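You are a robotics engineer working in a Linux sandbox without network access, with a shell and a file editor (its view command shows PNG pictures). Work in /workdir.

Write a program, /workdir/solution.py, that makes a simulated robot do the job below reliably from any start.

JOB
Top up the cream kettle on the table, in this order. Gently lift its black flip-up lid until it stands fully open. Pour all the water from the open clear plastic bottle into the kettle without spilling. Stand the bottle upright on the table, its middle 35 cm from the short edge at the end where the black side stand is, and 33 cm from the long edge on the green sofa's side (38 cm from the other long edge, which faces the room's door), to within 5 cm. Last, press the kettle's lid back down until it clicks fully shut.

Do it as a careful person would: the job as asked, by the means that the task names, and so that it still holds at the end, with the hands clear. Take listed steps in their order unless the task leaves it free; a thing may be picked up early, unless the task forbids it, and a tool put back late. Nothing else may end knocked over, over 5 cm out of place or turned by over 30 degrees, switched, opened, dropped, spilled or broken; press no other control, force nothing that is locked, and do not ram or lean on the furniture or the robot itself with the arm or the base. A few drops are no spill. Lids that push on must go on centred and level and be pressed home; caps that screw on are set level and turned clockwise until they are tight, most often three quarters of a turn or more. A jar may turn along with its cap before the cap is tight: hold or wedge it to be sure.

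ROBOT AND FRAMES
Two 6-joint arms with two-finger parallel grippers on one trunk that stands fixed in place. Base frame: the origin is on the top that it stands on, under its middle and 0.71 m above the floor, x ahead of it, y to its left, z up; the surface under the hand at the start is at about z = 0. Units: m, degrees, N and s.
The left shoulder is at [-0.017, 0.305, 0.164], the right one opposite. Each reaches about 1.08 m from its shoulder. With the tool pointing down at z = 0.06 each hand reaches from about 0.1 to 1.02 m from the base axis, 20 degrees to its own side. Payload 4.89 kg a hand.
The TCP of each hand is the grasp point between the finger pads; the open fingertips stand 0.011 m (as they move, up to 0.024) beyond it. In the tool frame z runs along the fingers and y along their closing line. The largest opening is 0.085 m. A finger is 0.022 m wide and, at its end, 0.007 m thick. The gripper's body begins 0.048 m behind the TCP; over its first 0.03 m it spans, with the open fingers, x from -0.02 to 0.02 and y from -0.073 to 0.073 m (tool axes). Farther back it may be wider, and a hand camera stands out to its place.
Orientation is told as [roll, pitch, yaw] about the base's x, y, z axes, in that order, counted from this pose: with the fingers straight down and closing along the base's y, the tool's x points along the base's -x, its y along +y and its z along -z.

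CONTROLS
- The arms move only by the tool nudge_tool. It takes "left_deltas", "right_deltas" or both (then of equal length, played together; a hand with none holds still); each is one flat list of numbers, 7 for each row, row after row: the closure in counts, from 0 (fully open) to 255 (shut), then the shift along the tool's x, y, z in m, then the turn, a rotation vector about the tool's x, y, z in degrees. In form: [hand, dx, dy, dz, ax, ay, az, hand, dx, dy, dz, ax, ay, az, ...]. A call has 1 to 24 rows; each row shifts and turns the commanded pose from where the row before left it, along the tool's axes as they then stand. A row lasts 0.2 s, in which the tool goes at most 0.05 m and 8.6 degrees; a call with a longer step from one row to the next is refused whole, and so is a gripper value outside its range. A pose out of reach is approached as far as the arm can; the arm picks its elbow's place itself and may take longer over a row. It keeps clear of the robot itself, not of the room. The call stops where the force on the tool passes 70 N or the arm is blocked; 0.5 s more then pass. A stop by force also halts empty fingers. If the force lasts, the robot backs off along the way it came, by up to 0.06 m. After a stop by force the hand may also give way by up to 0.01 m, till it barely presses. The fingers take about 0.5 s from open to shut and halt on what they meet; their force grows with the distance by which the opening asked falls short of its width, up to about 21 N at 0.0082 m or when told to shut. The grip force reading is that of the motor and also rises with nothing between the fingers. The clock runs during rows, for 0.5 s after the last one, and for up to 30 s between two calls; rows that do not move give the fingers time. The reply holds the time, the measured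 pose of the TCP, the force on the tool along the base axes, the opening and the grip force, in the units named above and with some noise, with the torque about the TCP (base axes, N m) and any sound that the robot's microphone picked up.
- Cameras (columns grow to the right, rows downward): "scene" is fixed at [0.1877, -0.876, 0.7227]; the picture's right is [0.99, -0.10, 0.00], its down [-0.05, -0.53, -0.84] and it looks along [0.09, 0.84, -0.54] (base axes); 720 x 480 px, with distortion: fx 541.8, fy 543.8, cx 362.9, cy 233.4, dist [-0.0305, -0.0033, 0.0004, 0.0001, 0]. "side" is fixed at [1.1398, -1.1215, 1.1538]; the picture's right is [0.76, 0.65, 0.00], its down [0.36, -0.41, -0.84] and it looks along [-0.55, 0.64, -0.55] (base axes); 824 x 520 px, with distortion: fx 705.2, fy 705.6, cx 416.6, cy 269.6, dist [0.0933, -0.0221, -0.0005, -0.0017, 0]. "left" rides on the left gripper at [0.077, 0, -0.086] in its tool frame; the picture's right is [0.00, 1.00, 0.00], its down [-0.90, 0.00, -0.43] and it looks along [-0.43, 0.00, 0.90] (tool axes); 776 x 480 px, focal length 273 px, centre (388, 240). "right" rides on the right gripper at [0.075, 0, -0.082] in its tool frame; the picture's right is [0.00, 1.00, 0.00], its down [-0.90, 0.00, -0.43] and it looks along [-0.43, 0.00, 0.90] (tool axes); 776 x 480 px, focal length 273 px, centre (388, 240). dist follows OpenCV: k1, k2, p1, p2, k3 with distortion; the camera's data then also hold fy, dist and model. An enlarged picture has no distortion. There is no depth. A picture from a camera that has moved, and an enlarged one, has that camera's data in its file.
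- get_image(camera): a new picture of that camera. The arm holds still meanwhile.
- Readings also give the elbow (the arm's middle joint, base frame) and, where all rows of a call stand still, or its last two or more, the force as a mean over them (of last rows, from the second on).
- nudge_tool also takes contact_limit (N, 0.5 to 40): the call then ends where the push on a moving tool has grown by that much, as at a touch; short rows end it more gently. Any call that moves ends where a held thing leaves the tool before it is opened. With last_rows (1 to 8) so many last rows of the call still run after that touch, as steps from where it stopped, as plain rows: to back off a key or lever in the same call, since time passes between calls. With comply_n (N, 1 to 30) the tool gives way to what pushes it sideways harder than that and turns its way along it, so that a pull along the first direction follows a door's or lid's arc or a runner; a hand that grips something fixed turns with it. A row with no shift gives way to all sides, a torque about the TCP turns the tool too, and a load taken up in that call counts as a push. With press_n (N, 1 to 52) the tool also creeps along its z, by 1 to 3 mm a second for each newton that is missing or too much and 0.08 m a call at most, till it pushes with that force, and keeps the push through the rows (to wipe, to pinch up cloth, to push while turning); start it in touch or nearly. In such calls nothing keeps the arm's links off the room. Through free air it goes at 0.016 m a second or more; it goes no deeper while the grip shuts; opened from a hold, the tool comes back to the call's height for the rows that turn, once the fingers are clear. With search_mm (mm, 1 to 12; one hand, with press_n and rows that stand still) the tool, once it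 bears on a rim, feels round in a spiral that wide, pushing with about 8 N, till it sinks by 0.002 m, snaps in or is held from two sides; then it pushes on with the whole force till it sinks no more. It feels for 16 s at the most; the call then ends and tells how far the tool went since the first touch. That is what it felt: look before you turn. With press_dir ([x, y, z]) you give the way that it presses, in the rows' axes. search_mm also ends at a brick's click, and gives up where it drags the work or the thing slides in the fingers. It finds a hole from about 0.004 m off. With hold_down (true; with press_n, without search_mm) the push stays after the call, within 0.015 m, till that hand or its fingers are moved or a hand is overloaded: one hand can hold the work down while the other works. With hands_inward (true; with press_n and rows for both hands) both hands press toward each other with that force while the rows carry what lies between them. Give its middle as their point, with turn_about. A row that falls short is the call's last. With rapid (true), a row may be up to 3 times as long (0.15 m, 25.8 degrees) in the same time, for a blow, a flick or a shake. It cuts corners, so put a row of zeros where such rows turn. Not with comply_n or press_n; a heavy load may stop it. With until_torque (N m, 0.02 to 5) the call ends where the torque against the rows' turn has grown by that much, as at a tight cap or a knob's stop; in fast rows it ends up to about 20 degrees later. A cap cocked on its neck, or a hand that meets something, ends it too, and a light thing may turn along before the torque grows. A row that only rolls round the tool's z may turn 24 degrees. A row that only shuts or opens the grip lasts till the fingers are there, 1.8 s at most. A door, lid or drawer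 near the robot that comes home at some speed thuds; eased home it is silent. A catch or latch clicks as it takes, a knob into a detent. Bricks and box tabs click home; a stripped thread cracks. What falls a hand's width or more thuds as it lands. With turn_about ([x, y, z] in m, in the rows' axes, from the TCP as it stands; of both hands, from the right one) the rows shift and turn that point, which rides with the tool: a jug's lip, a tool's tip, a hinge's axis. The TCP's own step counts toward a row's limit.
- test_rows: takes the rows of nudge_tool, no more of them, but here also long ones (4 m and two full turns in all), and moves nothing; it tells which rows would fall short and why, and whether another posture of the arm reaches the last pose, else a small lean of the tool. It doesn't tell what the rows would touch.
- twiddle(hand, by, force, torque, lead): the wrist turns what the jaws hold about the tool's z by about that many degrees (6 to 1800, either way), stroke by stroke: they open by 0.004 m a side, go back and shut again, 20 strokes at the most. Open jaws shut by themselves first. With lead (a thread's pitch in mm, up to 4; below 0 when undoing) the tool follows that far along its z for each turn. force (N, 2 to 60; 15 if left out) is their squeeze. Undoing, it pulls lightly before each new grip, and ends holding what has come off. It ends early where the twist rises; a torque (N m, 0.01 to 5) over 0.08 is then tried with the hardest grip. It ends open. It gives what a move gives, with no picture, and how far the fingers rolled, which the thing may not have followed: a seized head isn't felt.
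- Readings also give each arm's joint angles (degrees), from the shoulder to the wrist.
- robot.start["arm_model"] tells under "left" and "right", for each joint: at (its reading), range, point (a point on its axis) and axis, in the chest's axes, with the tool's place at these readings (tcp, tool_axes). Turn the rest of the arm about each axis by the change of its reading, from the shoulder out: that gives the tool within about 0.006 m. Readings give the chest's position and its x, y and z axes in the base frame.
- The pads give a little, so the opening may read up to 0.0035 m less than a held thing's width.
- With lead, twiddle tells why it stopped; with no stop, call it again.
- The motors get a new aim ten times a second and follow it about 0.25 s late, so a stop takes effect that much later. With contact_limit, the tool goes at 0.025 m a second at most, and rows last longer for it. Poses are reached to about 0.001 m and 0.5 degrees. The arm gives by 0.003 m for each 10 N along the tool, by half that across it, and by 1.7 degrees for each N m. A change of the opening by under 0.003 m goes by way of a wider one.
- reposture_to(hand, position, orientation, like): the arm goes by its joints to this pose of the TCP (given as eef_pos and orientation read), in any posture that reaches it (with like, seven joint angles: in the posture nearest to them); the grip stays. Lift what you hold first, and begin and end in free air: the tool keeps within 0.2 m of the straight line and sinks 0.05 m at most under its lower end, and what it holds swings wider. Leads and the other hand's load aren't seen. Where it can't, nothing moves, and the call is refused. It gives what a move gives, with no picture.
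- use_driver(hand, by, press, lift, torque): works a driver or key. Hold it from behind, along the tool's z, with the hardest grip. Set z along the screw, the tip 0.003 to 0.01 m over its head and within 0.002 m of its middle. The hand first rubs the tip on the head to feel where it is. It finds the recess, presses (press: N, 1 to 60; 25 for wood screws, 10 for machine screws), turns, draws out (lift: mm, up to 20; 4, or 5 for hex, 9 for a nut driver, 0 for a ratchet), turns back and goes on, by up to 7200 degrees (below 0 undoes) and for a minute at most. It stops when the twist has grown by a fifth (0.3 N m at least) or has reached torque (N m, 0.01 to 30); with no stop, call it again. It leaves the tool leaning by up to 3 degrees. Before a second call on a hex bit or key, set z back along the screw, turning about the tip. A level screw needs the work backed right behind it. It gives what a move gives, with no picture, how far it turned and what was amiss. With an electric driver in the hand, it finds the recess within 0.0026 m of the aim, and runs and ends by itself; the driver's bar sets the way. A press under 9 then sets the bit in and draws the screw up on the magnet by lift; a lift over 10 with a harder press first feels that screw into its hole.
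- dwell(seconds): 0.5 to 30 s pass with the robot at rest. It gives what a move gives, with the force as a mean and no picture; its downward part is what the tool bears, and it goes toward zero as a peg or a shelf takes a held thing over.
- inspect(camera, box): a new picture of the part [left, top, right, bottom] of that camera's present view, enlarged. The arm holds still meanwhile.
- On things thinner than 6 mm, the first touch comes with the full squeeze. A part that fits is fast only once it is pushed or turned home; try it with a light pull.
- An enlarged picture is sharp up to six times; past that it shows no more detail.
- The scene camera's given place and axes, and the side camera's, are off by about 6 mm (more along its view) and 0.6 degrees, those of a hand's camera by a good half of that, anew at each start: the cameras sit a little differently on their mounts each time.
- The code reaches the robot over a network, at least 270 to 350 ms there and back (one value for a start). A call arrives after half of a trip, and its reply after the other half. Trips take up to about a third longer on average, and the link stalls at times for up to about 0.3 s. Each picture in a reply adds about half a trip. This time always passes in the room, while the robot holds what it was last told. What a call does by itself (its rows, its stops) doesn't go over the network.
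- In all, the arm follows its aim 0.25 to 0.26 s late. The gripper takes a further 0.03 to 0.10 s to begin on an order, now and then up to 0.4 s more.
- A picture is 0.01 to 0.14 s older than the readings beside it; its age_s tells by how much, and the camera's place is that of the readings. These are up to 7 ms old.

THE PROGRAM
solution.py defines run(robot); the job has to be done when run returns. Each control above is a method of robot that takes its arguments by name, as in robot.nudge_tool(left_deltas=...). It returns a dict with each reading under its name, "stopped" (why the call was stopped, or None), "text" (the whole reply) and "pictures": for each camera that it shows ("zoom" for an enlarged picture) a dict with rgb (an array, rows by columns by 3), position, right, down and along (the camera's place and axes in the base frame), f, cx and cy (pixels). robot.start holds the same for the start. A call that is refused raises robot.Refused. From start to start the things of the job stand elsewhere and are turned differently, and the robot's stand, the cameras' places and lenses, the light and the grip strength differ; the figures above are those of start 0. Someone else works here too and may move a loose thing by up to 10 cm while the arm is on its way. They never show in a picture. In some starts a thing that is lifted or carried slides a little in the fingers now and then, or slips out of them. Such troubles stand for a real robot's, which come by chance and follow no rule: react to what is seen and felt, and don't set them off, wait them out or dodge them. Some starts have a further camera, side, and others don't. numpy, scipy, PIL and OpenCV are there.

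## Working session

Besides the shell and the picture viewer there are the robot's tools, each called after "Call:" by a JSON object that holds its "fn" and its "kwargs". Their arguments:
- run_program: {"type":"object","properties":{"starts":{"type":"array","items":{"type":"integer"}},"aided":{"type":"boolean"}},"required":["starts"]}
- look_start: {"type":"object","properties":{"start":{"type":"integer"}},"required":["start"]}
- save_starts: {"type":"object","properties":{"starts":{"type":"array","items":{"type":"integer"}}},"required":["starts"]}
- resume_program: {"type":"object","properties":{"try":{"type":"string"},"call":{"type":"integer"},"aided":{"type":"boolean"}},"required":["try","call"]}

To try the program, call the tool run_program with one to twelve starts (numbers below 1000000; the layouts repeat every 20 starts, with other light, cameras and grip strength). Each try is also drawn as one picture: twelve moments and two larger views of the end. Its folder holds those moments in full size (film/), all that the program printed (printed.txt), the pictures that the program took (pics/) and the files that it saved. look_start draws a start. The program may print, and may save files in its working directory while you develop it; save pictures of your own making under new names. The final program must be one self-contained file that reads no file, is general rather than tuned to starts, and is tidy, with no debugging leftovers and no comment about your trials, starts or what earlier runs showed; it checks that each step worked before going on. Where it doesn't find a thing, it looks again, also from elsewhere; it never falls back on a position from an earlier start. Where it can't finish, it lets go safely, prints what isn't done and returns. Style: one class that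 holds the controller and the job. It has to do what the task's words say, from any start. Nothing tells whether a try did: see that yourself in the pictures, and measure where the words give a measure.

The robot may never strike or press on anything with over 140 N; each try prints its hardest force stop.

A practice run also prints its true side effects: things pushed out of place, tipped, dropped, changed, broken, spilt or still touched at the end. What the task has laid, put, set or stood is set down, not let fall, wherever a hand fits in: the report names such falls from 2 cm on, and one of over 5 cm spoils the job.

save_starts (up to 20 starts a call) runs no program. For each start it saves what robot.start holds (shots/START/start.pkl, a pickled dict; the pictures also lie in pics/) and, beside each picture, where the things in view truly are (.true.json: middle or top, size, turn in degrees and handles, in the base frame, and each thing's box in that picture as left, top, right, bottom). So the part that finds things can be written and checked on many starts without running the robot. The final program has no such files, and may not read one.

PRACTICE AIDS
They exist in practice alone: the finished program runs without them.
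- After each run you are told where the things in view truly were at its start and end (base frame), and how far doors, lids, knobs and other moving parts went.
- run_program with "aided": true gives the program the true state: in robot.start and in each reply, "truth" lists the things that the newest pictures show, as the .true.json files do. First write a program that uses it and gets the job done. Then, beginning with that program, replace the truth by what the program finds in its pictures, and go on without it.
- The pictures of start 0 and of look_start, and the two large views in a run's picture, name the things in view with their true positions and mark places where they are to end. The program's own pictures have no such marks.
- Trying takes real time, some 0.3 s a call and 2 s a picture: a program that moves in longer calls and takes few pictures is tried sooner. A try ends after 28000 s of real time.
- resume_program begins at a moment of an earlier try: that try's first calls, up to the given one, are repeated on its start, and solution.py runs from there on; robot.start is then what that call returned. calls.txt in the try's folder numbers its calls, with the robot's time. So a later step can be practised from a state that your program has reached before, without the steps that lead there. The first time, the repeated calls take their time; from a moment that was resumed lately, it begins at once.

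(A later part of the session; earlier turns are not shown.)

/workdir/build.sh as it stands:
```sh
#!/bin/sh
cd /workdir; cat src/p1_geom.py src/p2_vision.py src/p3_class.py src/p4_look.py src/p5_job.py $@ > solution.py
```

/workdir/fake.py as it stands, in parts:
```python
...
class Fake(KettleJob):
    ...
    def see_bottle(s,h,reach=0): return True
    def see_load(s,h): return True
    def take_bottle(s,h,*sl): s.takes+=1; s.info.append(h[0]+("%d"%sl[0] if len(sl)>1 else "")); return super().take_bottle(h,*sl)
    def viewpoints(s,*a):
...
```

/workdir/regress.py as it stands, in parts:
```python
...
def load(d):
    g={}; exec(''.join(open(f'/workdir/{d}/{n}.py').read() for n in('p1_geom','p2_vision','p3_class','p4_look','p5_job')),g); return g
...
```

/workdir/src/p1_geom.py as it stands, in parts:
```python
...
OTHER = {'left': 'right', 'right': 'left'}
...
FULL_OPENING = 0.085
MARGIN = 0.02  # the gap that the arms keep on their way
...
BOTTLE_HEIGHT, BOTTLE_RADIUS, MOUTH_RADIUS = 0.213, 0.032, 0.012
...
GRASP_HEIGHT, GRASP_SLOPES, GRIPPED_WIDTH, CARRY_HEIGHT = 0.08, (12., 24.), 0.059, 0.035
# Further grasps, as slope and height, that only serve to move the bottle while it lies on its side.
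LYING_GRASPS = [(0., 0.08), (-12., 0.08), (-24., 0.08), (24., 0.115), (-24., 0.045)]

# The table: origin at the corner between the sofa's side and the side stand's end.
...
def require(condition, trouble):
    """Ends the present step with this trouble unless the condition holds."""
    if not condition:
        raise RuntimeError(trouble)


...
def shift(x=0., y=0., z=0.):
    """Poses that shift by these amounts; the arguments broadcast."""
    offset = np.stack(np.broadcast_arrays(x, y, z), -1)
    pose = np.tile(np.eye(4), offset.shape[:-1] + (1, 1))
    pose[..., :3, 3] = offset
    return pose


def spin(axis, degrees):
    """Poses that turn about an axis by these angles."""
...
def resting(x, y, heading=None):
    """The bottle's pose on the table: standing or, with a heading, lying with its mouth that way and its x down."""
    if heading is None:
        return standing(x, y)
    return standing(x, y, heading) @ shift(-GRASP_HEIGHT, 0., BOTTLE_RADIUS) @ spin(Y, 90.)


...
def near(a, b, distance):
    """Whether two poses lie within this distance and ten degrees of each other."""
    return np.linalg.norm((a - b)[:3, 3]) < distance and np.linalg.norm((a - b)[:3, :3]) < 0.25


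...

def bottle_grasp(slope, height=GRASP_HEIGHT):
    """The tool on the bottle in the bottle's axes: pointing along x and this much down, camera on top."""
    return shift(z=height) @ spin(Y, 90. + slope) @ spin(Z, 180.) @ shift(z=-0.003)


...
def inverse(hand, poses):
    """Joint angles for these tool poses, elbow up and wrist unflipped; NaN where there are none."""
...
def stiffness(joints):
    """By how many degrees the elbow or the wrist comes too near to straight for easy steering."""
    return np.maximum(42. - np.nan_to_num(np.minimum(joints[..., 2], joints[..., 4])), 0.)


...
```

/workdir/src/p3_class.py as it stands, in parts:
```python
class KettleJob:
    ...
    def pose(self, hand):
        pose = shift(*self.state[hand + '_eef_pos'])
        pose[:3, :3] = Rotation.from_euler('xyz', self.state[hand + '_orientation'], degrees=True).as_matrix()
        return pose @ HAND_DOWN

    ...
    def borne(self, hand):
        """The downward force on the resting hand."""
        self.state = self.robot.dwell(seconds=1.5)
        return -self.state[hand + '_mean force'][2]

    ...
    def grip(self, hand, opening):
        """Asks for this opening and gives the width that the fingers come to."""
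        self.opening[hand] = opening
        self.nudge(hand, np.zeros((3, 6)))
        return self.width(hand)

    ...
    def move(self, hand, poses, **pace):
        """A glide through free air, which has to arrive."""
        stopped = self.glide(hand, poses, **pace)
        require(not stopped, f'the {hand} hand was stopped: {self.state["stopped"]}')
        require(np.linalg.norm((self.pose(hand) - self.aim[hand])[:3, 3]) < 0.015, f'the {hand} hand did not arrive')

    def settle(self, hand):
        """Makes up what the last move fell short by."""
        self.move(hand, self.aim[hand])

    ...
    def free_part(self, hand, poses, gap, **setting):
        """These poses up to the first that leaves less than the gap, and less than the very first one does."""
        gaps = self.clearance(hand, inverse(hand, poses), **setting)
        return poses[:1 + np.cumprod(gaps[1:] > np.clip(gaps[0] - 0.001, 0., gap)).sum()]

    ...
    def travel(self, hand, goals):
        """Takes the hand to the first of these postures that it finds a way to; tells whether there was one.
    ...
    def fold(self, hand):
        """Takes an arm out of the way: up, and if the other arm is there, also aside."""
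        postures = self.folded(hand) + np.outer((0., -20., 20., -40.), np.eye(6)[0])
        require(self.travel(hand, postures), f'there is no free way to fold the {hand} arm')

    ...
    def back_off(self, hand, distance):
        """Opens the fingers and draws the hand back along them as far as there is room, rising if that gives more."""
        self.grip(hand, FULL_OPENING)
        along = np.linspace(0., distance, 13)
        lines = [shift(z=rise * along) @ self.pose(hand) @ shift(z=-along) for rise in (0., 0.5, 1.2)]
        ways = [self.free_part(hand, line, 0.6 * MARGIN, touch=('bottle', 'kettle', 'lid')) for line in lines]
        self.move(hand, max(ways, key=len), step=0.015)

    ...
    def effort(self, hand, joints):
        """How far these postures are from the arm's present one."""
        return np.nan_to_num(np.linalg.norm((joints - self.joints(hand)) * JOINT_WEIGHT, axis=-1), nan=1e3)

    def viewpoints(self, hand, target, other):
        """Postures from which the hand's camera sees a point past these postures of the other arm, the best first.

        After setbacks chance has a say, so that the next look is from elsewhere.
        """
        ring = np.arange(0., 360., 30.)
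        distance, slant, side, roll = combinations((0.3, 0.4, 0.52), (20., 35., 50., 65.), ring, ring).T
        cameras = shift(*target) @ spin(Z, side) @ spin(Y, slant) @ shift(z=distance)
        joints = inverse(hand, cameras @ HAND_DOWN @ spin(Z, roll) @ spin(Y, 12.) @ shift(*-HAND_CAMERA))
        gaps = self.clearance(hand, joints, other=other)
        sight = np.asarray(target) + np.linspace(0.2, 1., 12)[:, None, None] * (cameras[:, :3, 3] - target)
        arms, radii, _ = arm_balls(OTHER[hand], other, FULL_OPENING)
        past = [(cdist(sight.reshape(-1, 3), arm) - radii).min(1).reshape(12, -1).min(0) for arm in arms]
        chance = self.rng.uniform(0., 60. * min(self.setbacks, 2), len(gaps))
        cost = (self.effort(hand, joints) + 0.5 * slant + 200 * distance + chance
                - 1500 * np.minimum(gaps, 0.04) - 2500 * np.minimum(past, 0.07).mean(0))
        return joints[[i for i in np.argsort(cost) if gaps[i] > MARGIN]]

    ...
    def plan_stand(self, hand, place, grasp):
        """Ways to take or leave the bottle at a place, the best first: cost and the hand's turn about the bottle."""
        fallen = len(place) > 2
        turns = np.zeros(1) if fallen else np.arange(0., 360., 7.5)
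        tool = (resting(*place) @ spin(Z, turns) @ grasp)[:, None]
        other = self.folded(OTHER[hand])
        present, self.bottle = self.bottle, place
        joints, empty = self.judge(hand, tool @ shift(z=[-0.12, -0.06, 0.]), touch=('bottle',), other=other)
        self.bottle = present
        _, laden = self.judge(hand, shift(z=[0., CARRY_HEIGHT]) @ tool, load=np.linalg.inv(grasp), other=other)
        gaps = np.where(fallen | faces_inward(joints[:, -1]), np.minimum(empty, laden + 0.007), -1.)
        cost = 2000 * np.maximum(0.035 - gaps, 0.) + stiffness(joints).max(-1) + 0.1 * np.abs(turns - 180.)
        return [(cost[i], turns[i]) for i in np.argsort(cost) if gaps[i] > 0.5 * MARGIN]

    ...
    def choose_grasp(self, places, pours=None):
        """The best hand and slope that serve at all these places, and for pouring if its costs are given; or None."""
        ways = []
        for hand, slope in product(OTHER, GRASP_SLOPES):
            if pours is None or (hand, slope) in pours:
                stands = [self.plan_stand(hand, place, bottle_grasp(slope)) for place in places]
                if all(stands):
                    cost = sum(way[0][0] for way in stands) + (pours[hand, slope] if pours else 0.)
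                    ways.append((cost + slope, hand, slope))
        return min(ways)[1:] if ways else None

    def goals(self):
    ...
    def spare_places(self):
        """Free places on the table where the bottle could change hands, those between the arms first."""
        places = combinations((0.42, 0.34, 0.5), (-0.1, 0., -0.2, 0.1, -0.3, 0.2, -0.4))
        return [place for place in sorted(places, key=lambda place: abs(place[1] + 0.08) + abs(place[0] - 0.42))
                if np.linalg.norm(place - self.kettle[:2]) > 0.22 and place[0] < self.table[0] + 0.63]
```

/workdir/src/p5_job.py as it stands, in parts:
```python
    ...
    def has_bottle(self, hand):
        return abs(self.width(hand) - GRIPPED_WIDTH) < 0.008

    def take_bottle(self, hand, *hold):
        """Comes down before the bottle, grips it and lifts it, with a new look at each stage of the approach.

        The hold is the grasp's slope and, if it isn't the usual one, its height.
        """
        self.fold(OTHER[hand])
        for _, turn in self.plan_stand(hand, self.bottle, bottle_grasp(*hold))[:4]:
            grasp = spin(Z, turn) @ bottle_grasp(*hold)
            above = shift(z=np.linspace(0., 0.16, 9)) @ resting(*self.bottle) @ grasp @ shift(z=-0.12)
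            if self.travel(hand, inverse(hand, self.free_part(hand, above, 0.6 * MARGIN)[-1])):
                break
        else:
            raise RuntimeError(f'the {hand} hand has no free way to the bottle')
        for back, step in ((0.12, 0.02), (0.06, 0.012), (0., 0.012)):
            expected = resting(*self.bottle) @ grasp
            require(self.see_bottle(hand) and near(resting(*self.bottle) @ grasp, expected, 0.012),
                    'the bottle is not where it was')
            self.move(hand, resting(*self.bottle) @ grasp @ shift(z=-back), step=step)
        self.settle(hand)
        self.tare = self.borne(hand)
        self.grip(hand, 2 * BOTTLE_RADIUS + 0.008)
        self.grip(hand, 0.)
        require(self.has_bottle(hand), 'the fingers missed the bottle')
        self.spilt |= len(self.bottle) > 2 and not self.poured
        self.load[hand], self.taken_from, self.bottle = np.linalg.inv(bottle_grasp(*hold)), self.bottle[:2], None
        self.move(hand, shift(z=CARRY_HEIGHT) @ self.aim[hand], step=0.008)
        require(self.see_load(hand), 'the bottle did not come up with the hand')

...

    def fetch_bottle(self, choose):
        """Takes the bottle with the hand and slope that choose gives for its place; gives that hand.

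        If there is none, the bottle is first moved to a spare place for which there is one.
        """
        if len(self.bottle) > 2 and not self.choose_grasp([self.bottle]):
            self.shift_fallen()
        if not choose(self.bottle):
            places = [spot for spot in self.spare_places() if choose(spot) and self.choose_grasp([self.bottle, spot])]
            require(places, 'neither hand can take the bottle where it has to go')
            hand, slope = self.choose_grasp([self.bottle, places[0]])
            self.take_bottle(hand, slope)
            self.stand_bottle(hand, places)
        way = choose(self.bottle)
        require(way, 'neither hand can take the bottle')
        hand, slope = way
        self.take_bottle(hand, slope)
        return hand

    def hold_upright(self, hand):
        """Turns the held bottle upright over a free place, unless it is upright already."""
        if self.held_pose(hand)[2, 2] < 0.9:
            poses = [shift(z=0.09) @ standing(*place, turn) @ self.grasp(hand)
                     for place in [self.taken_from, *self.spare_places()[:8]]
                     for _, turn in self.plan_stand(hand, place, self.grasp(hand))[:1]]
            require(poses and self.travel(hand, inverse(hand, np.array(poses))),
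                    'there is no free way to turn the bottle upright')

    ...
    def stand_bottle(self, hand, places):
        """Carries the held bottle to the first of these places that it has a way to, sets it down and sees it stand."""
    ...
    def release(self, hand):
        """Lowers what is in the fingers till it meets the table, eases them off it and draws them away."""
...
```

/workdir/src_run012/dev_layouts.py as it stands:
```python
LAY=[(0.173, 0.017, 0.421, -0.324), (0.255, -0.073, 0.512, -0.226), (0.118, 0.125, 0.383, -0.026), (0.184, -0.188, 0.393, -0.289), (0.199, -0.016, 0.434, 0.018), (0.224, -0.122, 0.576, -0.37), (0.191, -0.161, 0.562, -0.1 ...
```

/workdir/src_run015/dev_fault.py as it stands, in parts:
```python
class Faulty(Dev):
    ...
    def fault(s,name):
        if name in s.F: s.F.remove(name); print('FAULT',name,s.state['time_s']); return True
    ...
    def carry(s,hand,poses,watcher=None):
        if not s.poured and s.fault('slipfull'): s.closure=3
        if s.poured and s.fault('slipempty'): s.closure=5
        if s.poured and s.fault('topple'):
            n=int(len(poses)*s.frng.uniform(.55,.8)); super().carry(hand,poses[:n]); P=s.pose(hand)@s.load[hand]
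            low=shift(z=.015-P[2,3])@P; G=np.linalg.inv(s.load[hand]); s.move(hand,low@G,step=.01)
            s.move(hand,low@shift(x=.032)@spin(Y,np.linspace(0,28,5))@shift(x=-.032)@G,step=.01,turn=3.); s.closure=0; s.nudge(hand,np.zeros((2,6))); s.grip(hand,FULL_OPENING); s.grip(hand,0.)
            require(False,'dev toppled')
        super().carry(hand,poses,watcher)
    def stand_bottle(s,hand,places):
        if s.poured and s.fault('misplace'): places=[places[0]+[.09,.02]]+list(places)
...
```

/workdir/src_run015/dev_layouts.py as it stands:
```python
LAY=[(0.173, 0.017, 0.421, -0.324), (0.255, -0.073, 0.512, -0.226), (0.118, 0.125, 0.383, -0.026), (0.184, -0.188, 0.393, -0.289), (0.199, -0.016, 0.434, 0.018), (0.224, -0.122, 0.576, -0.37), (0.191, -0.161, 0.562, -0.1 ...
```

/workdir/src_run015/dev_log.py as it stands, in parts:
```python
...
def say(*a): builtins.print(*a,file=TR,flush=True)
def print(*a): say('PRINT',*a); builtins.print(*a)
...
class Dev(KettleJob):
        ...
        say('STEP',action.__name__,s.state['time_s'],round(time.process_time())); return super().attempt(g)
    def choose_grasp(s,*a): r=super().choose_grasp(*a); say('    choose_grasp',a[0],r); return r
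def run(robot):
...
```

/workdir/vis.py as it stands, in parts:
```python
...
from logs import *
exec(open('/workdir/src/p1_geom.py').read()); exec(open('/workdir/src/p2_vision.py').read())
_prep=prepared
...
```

```bash
cd /workdir; python - <<'E'
def sub(f,a,b):
    s=open(f).read(); assert s.count(a)==1,(f,a,s.count(a)); open(f,'w').write(s.replace(a,b))
g='src/p1_geom.py'; c='src/p3_class.py'; j='src/p5_job.py'
sub(g,"""# Further grasps, as slope and height, that only serve to move the bottle while it lies on its side.
LYING_GRASPS = [(0., 0.08), (-12., 0.08), (-24., 0.08), (24., 0.115), (-24., 0.045)]
""","""# The slopes and heights of the grasps that may move the bottle while it lies on its side.
LYING_GRASPS = [(0., 0.08), (12., 0.08), (-12., 0.08), (24., 0.08), (-24., 0.08), (24., 0.115), (-24., 0.045)]
""")
sub(g,'''def bottle_grasp(slope, height=GRASP_HEIGHT):
    """The tool on the bottle in the bottle's axes: pointing along x and this much down, camera on top."""
    return shift(z=height) @ spin(Y, 90. + slope) @ spin(Z, 180.) @ shift(z=-0.003)''','''def bottle_grasp(slope, height=GRASP_HEIGHT, roll=0.):
    """The tool on the bottle in the bottle's axes: pointing along x and this much down; unrolled, camera on top."""
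    return shift(z=height) @ spin(Y, 90. + slope) @ spin(Z, 180. + roll) @ shift(z=-0.003)''')
sub(c,"""        cost = 2000 * np.maximum(0.035 - gaps, 0.) + stiffness(joints).max(-1)""","""        if fallen and place is self.bottle:  # it may have rolled right up to something
            gaps = empty
        cost = 2000 * np.maximum(0.035 - gaps, 0.) + stiffness(joints).max(-1)""")
s=open(j).read(); a=s.index("    def take_bottle"); b=s.index("    def fetch_bottle")
s=s[:a]+'''    def take_bottle(self, hand, hold):
        """Comes down before the bottle, grips it and lifts it, with a new look at each stage of the approach.

        hold is the tool's pose on the bottle, but for a turn about the bottle's axis.
        """
        self.fold(OTHER[hand])
        for _, turn in self.plan_stand(hand, self.bottle, hold)[:4]:
            grasp = spin(Z, turn) @ hold
            above = shift(z=np.linspace(0., 0.16, 9)) @ resting(*self.bottle) @ grasp @ shift(z=-0.12)
            if self.travel(hand, inverse(hand, self.free_part(hand, above, 0.6 * MARGIN)[-1])):
                break
        else:
            raise RuntimeError(f'the {hand} hand has no free way to the bottle')
        for back, step in ((0.12, 0.02), (0.06, 0.012), (0., 0.012)):
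            expected = resting(*self.bottle) @ grasp
            require(self.see_bottle(hand) and near(resting(*self.bottle) @ grasp, expected, 0.012),
                    'the bottle is not where it was')
            self.move(hand, resting(*self.bottle) @ grasp @ shift(z=-back), step=step)
        self.settle(hand)
        self.tare = self.borne(hand)
        self.grip(hand, 2 * BOTTLE_RADIUS + 0.008)
        self.grip(hand, 0.)
        require(self.has_bottle(hand), 'the fingers missed the bottle')
        fallen = len(self.bottle) > 2
        self.spilt |= fallen and not self.poured
        self.load[hand], self.taken_from, self.bottle = np.linalg.inv(hold), self.bottle[:2], None
        self.move(hand, shift(z=CARRY_HEIGHT) @ self.aim[hand], step=0.008)
        require(self.see_load(hand) or (fallen and self.has_bottle(hand)), 'the bottle did not come up with the hand')

    def shift_fallen(self):
        """Lays the fallen bottle at a spare place where it can be gripped so as to stand it up."""
        places = [np.append(spot, heading) for spot in self.spare_places()[:6] for heading in range(0, 360, 45)]
        places = [place for place in places if self.choose_grasp([place])]
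        for roll, hand, (slope, height) in product((0., 180.), OTHER, LYING_GRASPS):
            hold = bottle_grasp(slope, height, roll)
            if self.plan_stand(hand, self.bottle, hold):
                poses = [resting(*place) @ hold for place in places if self.plan_stand(hand, place, hold)]
                if poses:
                    break
        else:
            raise RuntimeError('neither hand can reach the bottle where it lies')
        try:
            self.take_bottle(hand, hold)
            postures = inverse(hand, shift(z=CARRY_HEIGHT) @ np.array(poses))
            require(self.travel(hand, postures[np.argsort(self.effort(hand, postures))]),
                    'there is no free way to lay the bottle elsewhere')
        finally:
            if self.load[hand] is not None:
                self.release(hand)
        require(self.see_bottle(hand, 0.05), 'the bottle is not seen where it was laid')

'''+s[b:]
open(j,'w').write(s)
sub(j,"""            hand, slope = self.choose_grasp([self.bottle, places[0]])
            self.take_bottle(hand, slope)
""","""            hand, hold = self.choose_grasp([self.bottle, places[0]])
            self.take_bottle(hand, hold)
""")
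sub(j,"""        hand, slope = way
        self.take_bottle(hand, slope)
""","""        hand, hold = way
        self.take_bottle(hand, hold)
""")
sub(j,"with the hand and slope that choose gives","with the hand and hold that choose gives")
sub(c,'''"""The best hand and slope that serve''','''"""The best hand and hold that serve''')
sub(c,"""        return min(ways)[1:] if ways else None
""","""        return next(((hand, bottle_grasp(slope)) for _, hand, slope in sorted(ways)), None)
""")
s=open('fake.py').read()
s=s.replace('''s.info.append(h[0]+("%d"%sl[0] if len(sl)>1 else ""))''','''s.info.append(h[0])''')
s=s.replace("    def viewpoints","    def shift_fallen(s): s.info.append('*'); super().shift_fallen()\n    def viewpoints")
open('fake.py','w').write(s)
s=open('src/dev_log.py').read()
s=s.replace("say('    choose_grasp',a[0],r)","say('    choose_grasp',a[0],r and (r[0],round(np.degrees(np.arcsin(-r[1][2,2])))))")
open('src/dev_log.py','w').write(s)
E
(OMP_NUM_THREADS=1 timeout 570 python fake_drop.py "[4,5,40,8,9,10,11]" > fake0.txt 2>&1 &  OMP_NUM_THREADS=1 timeout 570 python fake_drop.py "[43,7,12,13,14,15,16]" > fake1.txt 2>&1; wait); cat fake0.txt fake1.txt
```

```text
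4 L4 [ 0.197 -0.02  27.29 ] [  0.216  -0.166 236.13 ] r/*rr rows 871 gap -15 36s ok 0 
5 L5 [  0.227  -0.124 123.337] [  0.274  -0.435 319.26 ] r/*rr rows 902 gap 12 36s ok 0 
40 L0 [  0.17    0.018 -58.471] [  0.224  -0.21  223.681] r/*rr rows 886 gap 12 58s ok 0 
8 L8 [   0.26    -0.175 -177.149] [  0.32   -0.385 297.605] r/r rows 764 gap 13 51s ok 0 
9 L9 [  0.225  -0.045 -23.483] [  0.449  -0.33  319.678] r/r rows 790 gap 13 50s ok 0 
10 L10 [ 0.222  0.048 56.012] [ 0.231 -0.203 68.551] r/r rows 750 gap 13 25s ok 0 
11 L11 [  0.201   0.032 -25.316] [  0.203   0.155 172.291] r/******** rows 479 gap 17 115s Not done: stand the bottle at its place; 8 ['Setback: neither hand can reach the bottle where it lies.']
43 L3 [ 0.183 -0.192 68.572] [  0.303  -0.391 325.963] r/*lr rows 933 gap 6 42s ok 0 
7 L7 [ 0.176 -0.16  93.883] [  0.315  -0.464 311.63 ] r/******** rows 415 gap 16 93s Not done: stand the bottle at its place; 8 ['Setback: neither hand can reach the bottle where it lies.']
12 L12 [  0.257   0.26  -74.752] [ 0.495  0.047 21.3  ] r/r rows 848 gap 13 23s ok 0 
13 L13 [   0.152   -0.009 -144.441] [  0.323  -0.439 340.865] r/r rows 789 gap 13 36s ok 0 
14 L14 [ 0.44   0.065 97.04 ] [  0.331  -0.432 215.424] r/*lr rows 955 gap 12 37s ok 0 
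15 L15 [  0.204  -0.174 175.631] [  0.305  -0.363 303.543] l/*l rows 639 gap 12 156s Not done: stand the bottle at its place; 8 ['Setback: neither hand can take the bottle where it has to go.']
16 L16 [   0.323   -0.057 -142.347] [  0.299  -0.191 200.514] r/******** rows 413 gap 21 35s Not done: stand the bottle at its place; 8 ['Setback: neither hand can reach the bottle where it lies.']
```

```bash
cd /workdir; python - <<'E'
j='src/p5_job.py'
s=open(j).read(); a=s.index("    def shift_fallen"); b=s.index("    def hold_upright")
s=s[:a]+'''    def shift_fallen(self, choose):
        """Lays the fallen bottle at a spare place for which choose gives a grasp."""
        places = [np.append(spot, heading) for spot in self.spare_places()[:6] for heading in range(0, 360, 45)]
        for roll, hand, (slope, height) in product((0., 180.), OTHER, LYING_GRASPS):
            hold = bottle_grasp(slope, height, roll)
            if self.plan_stand(hand, self.bottle, hold):
                poses = [resting(*place) @ hold for place in places
                         if self.plan_stand(hand, place, hold) and choose(place)]
                if poses:
                    break
        else:
            raise RuntimeError('neither hand can reach the bottle where it lies')
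        try:
            self.take_bottle(hand, hold)
            postures = inverse(hand, shift(z=CARRY_HEIGHT) @ np.array(poses))
            require(self.travel(hand, postures[np.argsort(self.effort(hand, postures))]),
                    'there is no free way to lay the bottle elsewhere')
        finally:
            if self.load[hand] is not None:
                self.release(hand)
        require(self.see_bottle(hand, 0.05), 'the bottle is not seen where it was laid')

    def fetch_bottle(self, choose):
        """Takes the bottle with the hand and hold that choose gives for its place; gives that hand.

        If there is none, the bottle is first moved to a spare place for which there is one.
        """
        if not choose(self.bottle):
            places = [spot for spot in self.spare_places() if self.choose_grasp([self.bottle, spot]) and choose(spot)]
            if places:
                hand, hold = self.choose_grasp([self.bottle, places[0]])
                self.take_bottle(hand, hold)
                self.stand_bottle(hand, places)
            elif len(self.bottle) > 2:
                self.shift_fallen(choose)
        way = choose(self.bottle)
        require(way, 'neither hand can take the bottle where it has to go')
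        hand, hold = way
        self.take_bottle(hand, hold)
        return hand

'''+s[b:]
open(j,'w').write(s)
s=open('fake.py').read()
s=s.replace("def shift_fallen(s): s.info.append('*'); super().shift_fallen()","def shift_fallen(s,c): s.info.append('*'); super().shift_fallen(c)")
open('fake.py','w').write(s)
E
(OMP_NUM_THREADS=1 timeout 1700 python fake_drop.py "[15,4,*range(17,30)]" > fake0.txt 2>&1 &  OMP_NUM_THREADS=1 timeout 1700 python fake_drop.py "[14,5,*range(30,40),44,45,46]" > fake1.txt 2>&1; wait); cat fake0.txt fake1.txt
```

```text
Still running in the background as job /tmp/bash_jobs.1000/bd7df35884cb (pid 7248).
```

```bash
cd /workdir; cat fake0.txt fake1.txt
```

```text
15 L15 [  0.204  -0.174 175.631] [  0.305  -0.363 303.543] l/*ll rows 947 gap 12 24s ok 0 
4 L4 [ 0.197 -0.02  27.29 ] [  0.216  -0.166 236.13 ] r/*rr rows 871 gap -15 20s ok 0 
17 L17 [   0.252   -0.029 -100.973] [ 0.333 -0.209 10.585] r/l rows 828 gap 13 49s ok 0 
18 L18 [   0.31    -0.028 -135.431] [  0.372  -0.392 308.617] r/r rows 727 gap 13 23s ok 0 
19 L19 [ 0.272 -0.095 61.712] [  0.373  -0.384 350.116] r/*rr rows 902 gap 12 48s ok 0 
20 L0 [  0.172   0.019 -59.097] [  0.265   0.139 176.366] r/*ll rows 904 gap 12 75s ok 0 
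21 L1 [ 0.253 -0.076 41.036] [  0.264  -0.41  347.501] r/r rows 766 gap 13 24s ok 0 
22 L2 [ 0.117  0.121 24.133] [  0.308  -0.035 346.677] r/r rows 762 gap 12 22s ok 0 
23 L3 [ 0.182 -0.191 70.81 ] [  0.172  -0.574 241.712] r/******** rows 415 gap 15 97s Not done: stand the bottle at its place; 8 ['Setback: neither hand can reach the bottle where it lies.']
24 L4 [ 0.196 -0.018 27.716] [  0.126  -0.22  272.97 ] r/******** rows 434 gap 13 109s Not done: stand the bottle at its place; 8 ['Setback: neither hand can reach the bottle where it lies.']
25 L5 [  0.226  -0.123 125.252] [ 0.306 -0.41   0.58 ] r/r rows 764 gap 13 23s ok 0 
26 L6 [ 0.189 -0.16  20.449] [  0.425   0.124 117.622] r/r rows 793 gap 13 69s ok 0 
27 L7 [ 0.176 -0.162 94.627] [  0.261  -0.398 273.361] r/*lr rows 920 gap 6 55s ok 0 
28 L8 [   0.262   -0.174 -177.395] [  0.324  -0.503 325.845] r/*rr rows 903 gap 12 68s ok 0 
29 L9 [  0.223  -0.045 -23.644] [  0.117   0.119 183.841] r/r rows 757 gap 13 53s ok 0 
14 L14 [ 0.44   0.065 97.04 ] [  0.331  -0.432 215.424] r/*lr rows 955 gap 12 18s ok 0 
5 L5 [  0.227  -0.124 123.337] [  0.274  -0.435 319.26 ] r/*rr rows 902 gap 12 19s ok 0 
30 L10 [ 0.222  0.051 53.868] [  0.249  -0.168 315.408] r/r rows 754 gap 13 9s ok 0 
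31 L11 [  0.202   0.033 -25.06 ] [ 0.44  -0.205 43.556] r/r rows 783 gap 13 45s ok 0 
32 L12 [  0.253   0.259 -71.986] [  0.279   0.088 189.729] r/*rr rows 940 gap 0 52s ok 0 
33 L13 [   0.152   -0.005 -143.678] [  0.176  -0.298 165.384] r/*lr rows 952 gap 12 67s ok 0 
34 L14 [ 0.441  0.063 97.07 ] [  0.59   -0.16  330.072] r/r rows 785 gap 13 22s ok 0 
35 L15 [  0.203  -0.173 175.498] [  0.334  -0.311 345.033] l/l rows 788 gap 13 42s ok 0 
36 L16 [   0.32    -0.058 -142.794] [  0.311  -0.218 161.529] r/*lr rows 913 gap 12 49s ok 0 
37 L17 [   0.256   -0.028 -103.07 ] [  0.203  -0.337 262.086] r/******** rows 412 gap 18 87s Not done: stand the bottle at its place; 8 ['Setback: neither hand can reach the bottle where it lies.']
38 L18 [   0.308   -0.029 -134.46 ] [  0.461  -0.153 345.208] r/r rows 746 gap 13 29s ok 0 
39 L19 [ 0.269 -0.092 61.517] [  0.307  -0.321 269.586] r/*rr rows 880 gap 12 44s ok 0 
44 L4 [ 0.198 -0.016 26.545] [  0.181  -0.285 318.03 ] r/******** rows 426 gap 15 115s Not done: stand the bottle at its place; 8 ['Setback: neither hand can reach the bottle where it lies.']
45 L5 [  0.225  -0.124 124.638] [  0.286  -0.407 258.265] r/*lr rows 969 gap 10 57s ok 0 
46 L6 [ 0.186 -0.164 19.972] [  0.433  -0.217 358.569] r/l rows 883 gap 11 51s ok 0 
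```

```bash
cd /workdir; cat > src/dev_plan.py <<'E'
SALT=3
FAULTS={0:['topple',(0,0,.08)],1:['topple',(180,0,.08)],4:['topple',(0,-24,.045)],9:['topple',(180,24,.115)],10:['topple',(180,-24,.08)],14:['topple',(0,24,.115)],
 5:['topple2'],16:['topple2'],18:['topple2'],19:['topple2'],13:['topple2'],17:['topple2']}
E
python - <<'E'
s=open('/workdir/src/dev_fault.py').read()
if 'topple2' not in s:
    s=s.replace("""        super().carry(hand,poses,watcher)
    def stand_bottle""","""        if s.poured and s.fault('topple2'):
            n=int(len(poses)*s.frng.uniform(.75,1.)); super().carry(hand,poses[:n]); P=s.pose(hand)@s.load[hand]
            low=shift(z=.015-P[2,3])@P; G=np.linalg.inv(s.load[hand]); s.move(hand,low@G,step=.01); a=s.frng.choice([-1,1])*s.frng.uniform(50,100)
            way=low@spin(Z,a)@shift(x=.032)@spin(Y,np.linspace(0,26,5))@shift(x=-.032)@spin(Z,-a)@G
            s.move(hand,way,step=.01,turn=3.); s.grip(hand,FULL_OPENING); s.back_off(hand,.1); s.grip(hand,0.)
            require(False,'dev toppled')
        super().carry(hand,poses,watcher)
    def fetch_bottle(s,choose):
        forced=[f for f in s.F if isinstance(f,tuple)]
        if forced and len(s.bottle)>2:
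            s.F.remove(forced[0]); roll,*sh=forced[0]; G=globals(); old=G['LYING_GRASPS'],G['bottle_grasp']; print('FORCED',forced[0])
            G['LYING_GRASPS']=[tuple(sh)]; G['bottle_grasp']=lambda *a: old[1](*a[:2],roll) if len(a)==3 else old[1](*a)
            try: s.shift_fallen(choose)
            finally: G['LYING_GRASPS'],G['bottle_grasp']=old
        return super().fetch_bottle(choose)
    def shift_fallen(s,c): print('SHIFT',s.bottle); super().shift_fallen(c); print('SHIFTED',s.bottle)
    def stand_bottle""")
    open('/workdir/src/dev_fault.py','w').write(s)
E
./build.sh src/dev_log.py src/dev_layouts.py src/dev_plan.py src/dev_fault.py; python -c "import solution"; rm -f trace.txt
```

```text
(no output)
```

Call:
{"fn": "run_program", "kwargs": {"starts": [0,1,4,9,10,14,5,16,18,19,13,17], "aided": true}}

```text
start 0: the program ran to its end; ended at 324 s after 129 calls; force stops 0; side effects: none; picture: runs/016_start0/film.png
truly, at the start (base frame, m): kettle lid middle [0.173, 0.017, 0.199], turned to -0.0 degrees (shut 0.0, open 82.0); water bottle middle [0.421, -0.324, 0.107], turned -52.0 degrees; kettle middle [0.188, -0.006, 0.098], turned -58.0 degrees
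truly, at the end (base frame, m): kettle lid middle [0.173, 0.016, 0.199], turned to -0.0 degrees (shut 0.0, open 82.0); water bottle middle [0.251, -0.402, 0.107], turned -46.0 degrees; kettle middle [0.188, -0.008, 0.098], turned -58.0 degrees
truly, parts that move: kettle lid turns from 0 (shut) to 82 (open) degrees: -0 at the start, -0 to 82 on the way, -0 at the end; kettle switch turns from 0 (shut) to 14 (open) degrees: -0 at the start, -0 to -0 on the way, 0 at the end
layout 0 ['topple', (0, 0, 0.08)]
FAULT topple 204.2
Setback: dev toppled.
Done: the water is in the kettle, the bottle stands at its place and the lid is shut.

start 1: the program ran to its end; ended at 412 s after 172 calls; force stops 0; side effects: none; picture: runs/016_start1/film.png
truly, at the start (base frame, m): kettle lid middle [0.255, -0.073, 0.199], turned to -0.0 degrees (shut 0.0, open 82.0); water bottle middle [0.512, -0.226, 0.107], turned 0.0 degrees; kettle middle [0.276, -0.055, 0.098], turned 42.0 degrees; table top [0.098, 0.02, 0.0], turned 90.0 degrees
truly, at the end (base frame, m): kettle lid middle [0.256, -0.072, 0.199], turned to -0.0 degrees (shut 0.0, open 82.0); water bottle middle [0.206, -0.401, 0.107], turned 15.0 degrees; kettle middle [0.278, -0.054, 0.098], turned 41.0 degrees; table top [0.098, 0.02, 0.0], turned 90.0 degrees
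truly, parts that move: kettle lid turns from 0 (shut) to 82 (open) degrees: -0 at the start, -0 to 82 on the way, -0 at the end; kettle switch turns from 0 (shut) to 14 (open) degrees: -0 at the start, -0 to -0 on the way, 0 at the end
layout 1 ['topple', (180, 0, 0.08)]
Setback: the right hand did not arrive.
FAULT topple 314.0
Setback: the right hand did not arrive.
Done: the water is in the kettle, the bottle stands at its place and the lid is shut.

start 4: the program ran to its end; ended at 290 s after 104 calls; force stops 0; side effects: water bottle tipped; water bottle was dropped, not set down; picture: runs/016_start4/film.png
truly, at the start (base frame, m): kettle lid middle [0.199, -0.016, 0.199], turned to -0.0 degrees (shut 0.0, open 82.0); water bottle middle [0.434, 0.018, 0.107], turned -173.0 degrees; kettle middle [0.224, -0.004, 0.098], turned 27.0 degrees; table top [0.148, 0.22, 0.0], turned 90.0 degrees
truly, at the end (base frame, m): kettle lid middle [0.244, 0.006, 0.256], turned to 81.8 degrees (shut 0.0, open 82.0); water bottle middle [0.085, -0.119, 0.031], turned -95.0 degrees; kettle middle [0.225, -0.004, 0.098], turned 26.0 degrees; table top [0.148, 0.22, 0.0], turned 90.0 degrees; kettle switch middle [0.288, -0.08, 0.022], turned to 0.0 degrees (shut 0.0, open 14.0)
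truly, parts that move: kettle lid turns from 0 (shut) to 82 (open) degrees: -0 at the start, -0 to 82 on the way, 81.8 at the end; kettle switch turns from 0 (shut) to 14 (open) degrees: -0 at the start, -0 to -0 on the way, 0 at the end
layout 4 ['topple', (0, -24, 0.045)]
FAULT topple 194.3
Setback: dev toppled.
FORCED (0, -24, 0.045)
SHIFT [  0.1138  -0.1211 174.75  ]
Setback: neither hand can reach the bottle where it lies.
SHIFT [  0.1138  -0.1208 175.125 ]
Setback: neither hand can reach the bottle where it lies.
SHIFT [  0.1138  -0.1208 175.125 ]
Setback: neither hand can reach the bottle where it lies.
SHIFT [  0.1138  -0.1208 174.75  ]
Setback: neither hand can reach the bottle where it lies.
SHIFT [  0.1138  -0.1208 174.75  ]
Setback: neither hand can reach the bottle where it lies.
SHIFT [  0.1138  -0.1211 174.75  ]
Setback: neither hand can reach the bottle where it lies.
SHIFT [  0.1138  -0.1208 174.75  ]
Setback: neither hand can reach the bottle where it lies.
SHIFT [  0.1138  -0.1211 174.75  ]
Setback: neither hand can reach the bottle where it lies.
Not done: stand the bottle at its place; press the lid shut; take the hands away.

start 9: the program ran to its end; ended at 433 s after 169 calls; force stops 0; side effects: none; picture: runs/016_start9/film.png
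truly, at the start (base frame, m): kettle lid middle [0.226, -0.046, 0.199], turned to -0.0 degrees (shut 0.0, open 82.0); water bottle middle [0.493, -0.141, 0.107], turned -168.0 degrees; kettle middle [0.252, -0.058, 0.098], turned -24.0 degrees; table top [0.149, -0.03, 0.0], turned 90.0 degrees
truly, at the end (base frame, m): kettle lid middle [0.227, -0.046, 0.199], turned to -0.0 degrees (shut 0.0, open 82.0); water bottle middle [0.255, -0.457, 0.107], turned -15.0 degrees; kettle middle [0.252, -0.058, 0.098], turned -24.0 degrees; table top [0.149, -0.03, 0.0], turned 90.0 degrees
truly, parts that move: kettle lid turns from 0 (shut) to 82 (open) degrees: -0 at the start, -0 to 82 on the way, -0 at the end; kettle switch turns from 0 (shut) to 14 (open) degrees: -0 at the start, -0 to -0 on the way, 0 at the end
layout 9 ['topple', (180, 24, 0.115)]
FAULT topple 192.2
Setback: dev toppled.
FORCED (180, 24, 0.115)
SHIFT [  0.3186  -0.2436 200.375 ]
Setback: neither hand can reach the bottle where it lies.
SHIFT [  0.3181  -0.2438 200.375 ]
SHIFTED [  0.421  -0.299 225.   ]
Done: the water is in the kettle, the bottle stands at its place and the lid is shut.

start 10: the program ran to its end; ended at 280 s after 119 calls; force stops 0; side effects: none; picture: runs/016_start10/film.png
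truly, at the start (base frame, m): kettle lid middle [0.224, 0.05, 0.199], turned to -0.0 degrees (shut 0.0, open 82.0); water bottle middle [0.475, -0.174, 0.107], turned -88.0 degrees; kettle middle [0.24, 0.073, 0.098], turned 55.0 degrees; table top [0.148, 0.07, 0.0], turned 90.0 degrees; kettle switch middle [0.333, 0.036, 0.022], turned to -0.0 degrees (shut 0.0, open 14.0)
truly, at the end (base frame, m): kettle lid middle [0.224, 0.051, 0.199], turned to -0.0 degrees (shut 0.0, open 82.0); water bottle middle [0.249, -0.343, 0.107], turned -77.0 degrees; kettle middle [0.24, 0.074, 0.098], turned 55.0 degrees
truly, parts that move: kettle lid turns from 0 (shut) to 82 (open) degrees: -0 at the start, -0 to 82 on the way, -0 at the end; kettle switch turns from 0 (shut) to 14 (open) degrees: -0 at the start, -0 to -0 on the way, 0 at the end
layout 10 ['topple', (180, -24, 0.08)]
FAULT topple 178.7
Setback: dev toppled.
Done: the water is in the kettle, the bottle stands at its place and the lid is shut.

start 14: the program ran to its end; ended at 573 s after 215 calls; force stops 0; side effects: none; picture: runs/016_start14/film.png
truly, at the start (base frame, m): kettle lid middle [0.44, 0.066, 0.199], turned to -0.0 degrees (shut 0.0, open 82.0); water bottle middle [0.519, -0.288, 0.107], turned 170.0 degrees; kettle middle [0.437, 0.094, 0.098], turned 97.0 degrees; table top [0.149, -0.03, 0.0], turned 90.0 degrees; kettle switch middle [0.53, 0.13, 0.022], turned to 0.0 degrees (shut 0.0, open 14.0)
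truly, at the end (base frame, m): kettle lid middle [0.44, 0.067, 0.199], turned to -0.0 degrees (shut 0.0, open 82.0); water bottle middle [0.255, -0.45, 0.107], turned -13.0 degrees; kettle middle [0.437, 0.094, 0.098], turned 97.0 degrees; table top [0.149, -0.03, 0.0], turned 90.0 degrees
truly, parts that move: kettle lid turns from 0 (shut) to 82 (open) degrees: -0 at the start, -0 to 82 on the way, -0 at the end; kettle switch turns from 0 (shut) to 14 (open) degrees: 0 at the start, 0 to 0 on the way, 0 at the end
layout 14 ['topple', (0, 24, 0.115)]
FAULT topple 176.6
Setback: dev toppled.
FORCED (0, 24, 0.115)
SHIFT [  0.233   -0.4049 225.75  ]
Setback: neither hand can reach the bottle where it lies.
SHIFT [  0.2327  -0.4049 225.625 ]
Setback: the bottle is not where it was.
SHIFT [  0.245   -0.3227 187.375 ]
Setback: the bottle is not where it was.
SHIFT [  0.2203  -0.2807 195.625 ]
SHIFTED [  0.3418  -0.2    180.375 ]
Done: the water is in the kettle, the bottle stands at its place and the lid is shut.

start 5: the program ran to its end; ended at 284 s after 103 calls; force stops 0; side effects: water bottle tipped; water bottle was dropped, not set down; picture: runs/016_start5/film.png
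truly, at the start (base frame, m): kettle lid middle [0.224, -0.122, 0.199], turned to -0.0 degrees (shut 0.0, open 82.0); water bottle middle [0.576, -0.37, 0.107], turned -166.0 degrees; kettle middle [0.209, -0.099, 0.098], turned 124.0 degrees; table top [0.148, 0.02, 0.0], turned 90.0 degrees
truly, at the end (base frame, m): kettle lid middle [0.196, -0.081, 0.256], turned to 81.8 degrees (shut 0.0, open 82.0); water bottle middle [0.169, -0.279, 0.031], turned -151.0 degrees; kettle middle [0.209, -0.099, 0.098], turned 124.0 degrees; table top [0.148, 0.02, 0.0], turned 90.0 degrees; kettle switch middle [0.276, -0.025, 0.022], turned to 0.0 degrees (shut 0.0, open 14.0)
truly, parts that move: kettle lid turns from 0 (shut) to 82 (open) degrees: -0 at the start, -0 to 82 on the way, 81.8 at the end; kettle switch turns from 0 (shut) to 14 (open) degrees: -0 at the start, -0 to -0 on the way, 0 at the end
layout 5 ['topple2']
FAULT topple2 184.9
Setback: dev toppled.
SHIFT [  0.1841  -0.3026 118.    ]
Setback: neither hand can reach the bottle where it lies.
SHIFT [  0.1838  -0.3026 118.    ]
Setback: neither hand can reach the bottle where it lies.
SHIFT [  0.1851  -0.3021 117.625 ]
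Setback: neither hand can reach the bottle where it lies.
SHIFT [  0.1851  -0.3021 117.625 ]
Setback: neither hand can reach the bottle where it lies.
SHIFT [  0.1848  -0.3018 117.875 ]
Setback: neither hand can reach the bottle where it lies.
SHIFT [  0.1846  -0.3021 117.5   ]
Setback: neither hand can reach the bottle where it lies.
SHIFT [  0.1848  -0.3018 117.875 ]
Setback: neither hand can reach the bottle where it lies.
SHIFT [  0.1846  -0.3021 117.5   ]
Setback: neither hand can reach the bottle where it lies.
Not done: stand the bottle at its place; press the lid shut; take the hands away.

start 16: the program ran to its end; ended at 280 s after 102 calls; force stops 0; side effects: water bottle tipped; water bottle was dropped, not set down; picture: runs/016_start16/film.png
truly, at the start (base frame, m): kettle lid middle [0.318, -0.058, 0.199], turned to -0.0 degrees (shut 0.0, open 82.0); water bottle middle [0.301, -0.334, 0.107], turned 19.0 degrees; kettle middle [0.295, -0.074, 0.098], turned -143.0 degrees; table top [0.148, 0.02, 0.0], turned 90.0 degrees
truly, at the end (base frame, m): kettle lid middle [0.278, -0.087, 0.256], turned to 81.8 degrees (shut 0.0, open 82.0); water bottle middle [0.164, -0.31, 0.031], turned -144.0 degrees; kettle middle [0.295, -0.074, 0.098], turned -143.0 degrees; table top [0.148, 0.02, 0.0], turned 90.0 degrees; kettle switch middle [0.218, -0.011, 0.022], turned to 0.0 degrees (shut 0.0, open 14.0)
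truly, parts that move: kettle lid turns from 0 (shut) to 82 (open) degrees: -0 at the start, -0 to 82 on the way, 81.8 at the end; kettle switch turns from 0 (shut) to 14 (open) degrees: -0 at the start, -0 to -0 on the way, 0 at the end
layout 16 ['topple2']
FAULT topple2 185.7
Setback: dev toppled.
SHIFT [  0.1794  -0.3314 124.25  ]
Setback: neither hand can reach the bottle where it lies.
SHIFT [  0.1797  -0.3314 124.625 ]
Setback: neither hand can reach the bottle where it lies.
SHIFT [  0.1794  -0.3314 124.25  ]
Setback: neither hand can reach the bottle where it lies.
SHIFT [  0.1797  -0.3314 124.375 ]
Setback: neither hand can reach the bottle where it lies.
SHIFT [  0.1794  -0.3314 124.25  ]
Setback: neither hand can reach the bottle where it lies.
SHIFT [  0.1797  -0.3314 124.25  ]
Setback: neither hand can reach the bottle where it lies.
SHIFT [  0.1794  -0.3314 124.625 ]
Setback: neither hand can reach the bottle where it lies.
SHIFT [  0.1797  -0.3314 124.25  ]
Setback: neither hand can reach the bottle where it lies.
Not done: stand the bottle at its place; press the lid shut; take the hands away.

start 18: the program ran to its end; ended at 338 s after 136 calls; force stops 0; side effects: none; picture: runs/016_start18/film.png
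truly, at the start (base frame, m): kettle lid middle [0.305, -0.032, 0.199], turned to -0.0 degrees (shut 0.0, open 82.0); water bottle middle [0.599, -0.204, 0.107], turned 0.0 degrees; kettle middle [0.285, -0.051, 0.098], turned -135.0 degrees
truly, at the end (base frame, m): kettle lid middle [0.305, -0.032, 0.199], turned to -0.0 degrees (shut 0.0, open 82.0); water bottle middle [0.255, -0.395, 0.107], turned -104.0 degrees; kettle middle [0.285, -0.052, 0.098], turned -135.0 degrees; table top [0.148, 0.02, 0.0], turned 90.0 degrees
truly, parts that move: kettle lid turns from 0 (shut) to 82 (open) degrees: -0 at the start, -0 to 82 on the way, -0 at the end; kettle switch turns from 0 (shut) to 14 (open) degrees: -0 at the start, -0 to -0 on the way, 0 at the end
layout 18 ['topple2']
FAULT topple2 184.8
Setback: dev toppled.
Done: the water is in the kettle, the bottle stands at its place and the lid is shut.

start 19: the program ran to its end; ended at 267 s after 101 calls; force stops 0; side effects: water bottle tipped; picture: runs/016_start19/film.png
truly, at the start (base frame, m): kettle lid middle [0.272, -0.09, 0.199], turned to -0.0 degrees (shut 0.0, open 82.0); water bottle middle [0.371, -0.38, 0.107], turned -104.0 degrees; kettle middle [0.286, -0.065, 0.098], turned 61.0 degrees; table top [0.148, 0.02, 0.0], turned 90.0 degrees
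truly, at the end (base frame, m): kettle lid middle [0.296, -0.046, 0.256], turned to 81.8 degrees (shut 0.0, open 82.0); water bottle middle [0.208, -0.459, 0.031], turned -34.0 degrees; kettle middle [0.286, -0.065, 0.098], turned 61.0 degrees; table top [0.148, 0.02, 0.0], turned 90.0 degrees; kettle switch middle [0.382, -0.09, 0.022], turned to 0.0 degrees (shut 0.0, open 14.0)
truly, parts that move: kettle lid turns from 0 (shut) to 82 (open) degrees: -0 at the start, -0 to 82 on the way, 81.8 at the end; kettle switch turns from 0 (shut) to 14 (open) degrees: -0 at the start, -0 to -0 on the way, 0 at the end
layout 19 ['topple2']
FAULT topple2 179.0
Setback: dev toppled.
SHIFT [  0.2206  -0.4359 235.625 ]
Setback: neither hand can reach the bottle where it lies.
SHIFT [  0.2208  -0.4359 235.625 ]
Setback: neither hand can reach the bottle where it lies.
SHIFT [  0.2206  -0.4359 235.625 ]
Setback: neither hand can reach the bottle where it lies.
SHIFT [  0.2208  -0.4359 235.625 ]
Setback: neither hand can reach the bottle where it lies.
SHIFT [  0.2206  -0.4359 235.625 ]
Setback: neither hand can reach the bottle where it lies.
SHIFT [  0.2208  -0.4359 235.625 ]
Setback: neither hand can reach the bottle where it lies.
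SHIFT [  0.2206  -0.4359 235.625 ]
Setback: neither hand can reach the bottle where it lies.
SHIFT [  0.2208  -0.4359 236.    ]
Setback: neither hand can reach the bottle where it lies.
Not done: stand the bottle at its place; press the lid shut; take the hands away.

start 13: the program ran to its end; ended at 621 s after 239 calls; force stops 0; side effects: none; picture: runs/016_start13/film.png
truly, at the start (base frame, m): kettle lid middle [0.149, -0.01, 0.199], turned to -0.0 degrees (shut 0.0, open 82.0); water bottle middle [0.526, -0.409, 0.107], turned 151.0 degrees; kettle middle [0.126, -0.026, 0.098], turned -144.0 degrees
truly, at the end (base frame, m): kettle lid middle [0.149, -0.01, 0.199], turned to -0.0 degrees (shut 0.0, open 82.0); water bottle middle [0.202, -0.448, 0.107], turned 137.0 degrees; kettle middle [0.126, -0.026, 0.098], turned -144.0 degrees
truly, parts that move: kettle lid turns from 0 (shut) to 82 (open) degrees: -0 at the start, -0 to 82 on the way, -0 at the end; kettle switch turns from 0 (shut) to 14 (open) degrees: 0 at the start, 0 to 0 on the way, 0 at the end
layout 13 ['topple2']
Setback: the right hand did not arrive.
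FAULT topple2 374.2
Setback: dev toppled.
SHIFT [  0.2037  -0.4584 226.75  ]
SHIFTED [  0.4204  -0.2005 179.    ]
Done: the water is in the kettle, the bottle stands at its place and the lid is shut.

start 17: the program ran to its end; ended at 449 s after 171 calls; force stops 0; side effects: none; picture: runs/016_start17/film.png
truly, at the start (base frame, m): kettle lid middle [0.254, -0.032, 0.199], turned to -0.0 degrees (shut 0.0, open 82.0); water bottle middle [0.574, -0.089, 0.107], turned 170.0 degrees; kettle middle [0.248, -0.06, 0.098], turned -100.0 degrees; table top [0.149, 0.02, 0.0], turned 90.0 degrees
truly, at the end (base frame, m): kettle lid middle [0.254, -0.033, 0.199], turned to -0.0 degrees (shut 0.0, open 82.0); water bottle middle [0.255, -0.396, 0.107], turned -106.0 degrees; kettle middle [0.248, -0.06, 0.098], turned -100.0 degrees; table top [0.149, 0.02, 0.0], turned 90.0 degrees
truly, parts that move: kettle lid turns from 0 (shut) to 82 (open) degrees: -0 at the start, -0 to 82 on the way, -0 at the end; kettle switch turns from 0 (shut) to 14 (open) degrees: -0 at the start, -0 to -0 on the way, 0 at the end
layout 17 ['topple2']
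FAULT topple2 194.5
Setback: dev toppled.
SHIFT [  0.3141  -0.2334 113.    ]
SHIFTED [ 0.4182 -0.1999 89.375 ]
Done: the water is in the kettle, the bottle stands at its place and the lid is shut.
```

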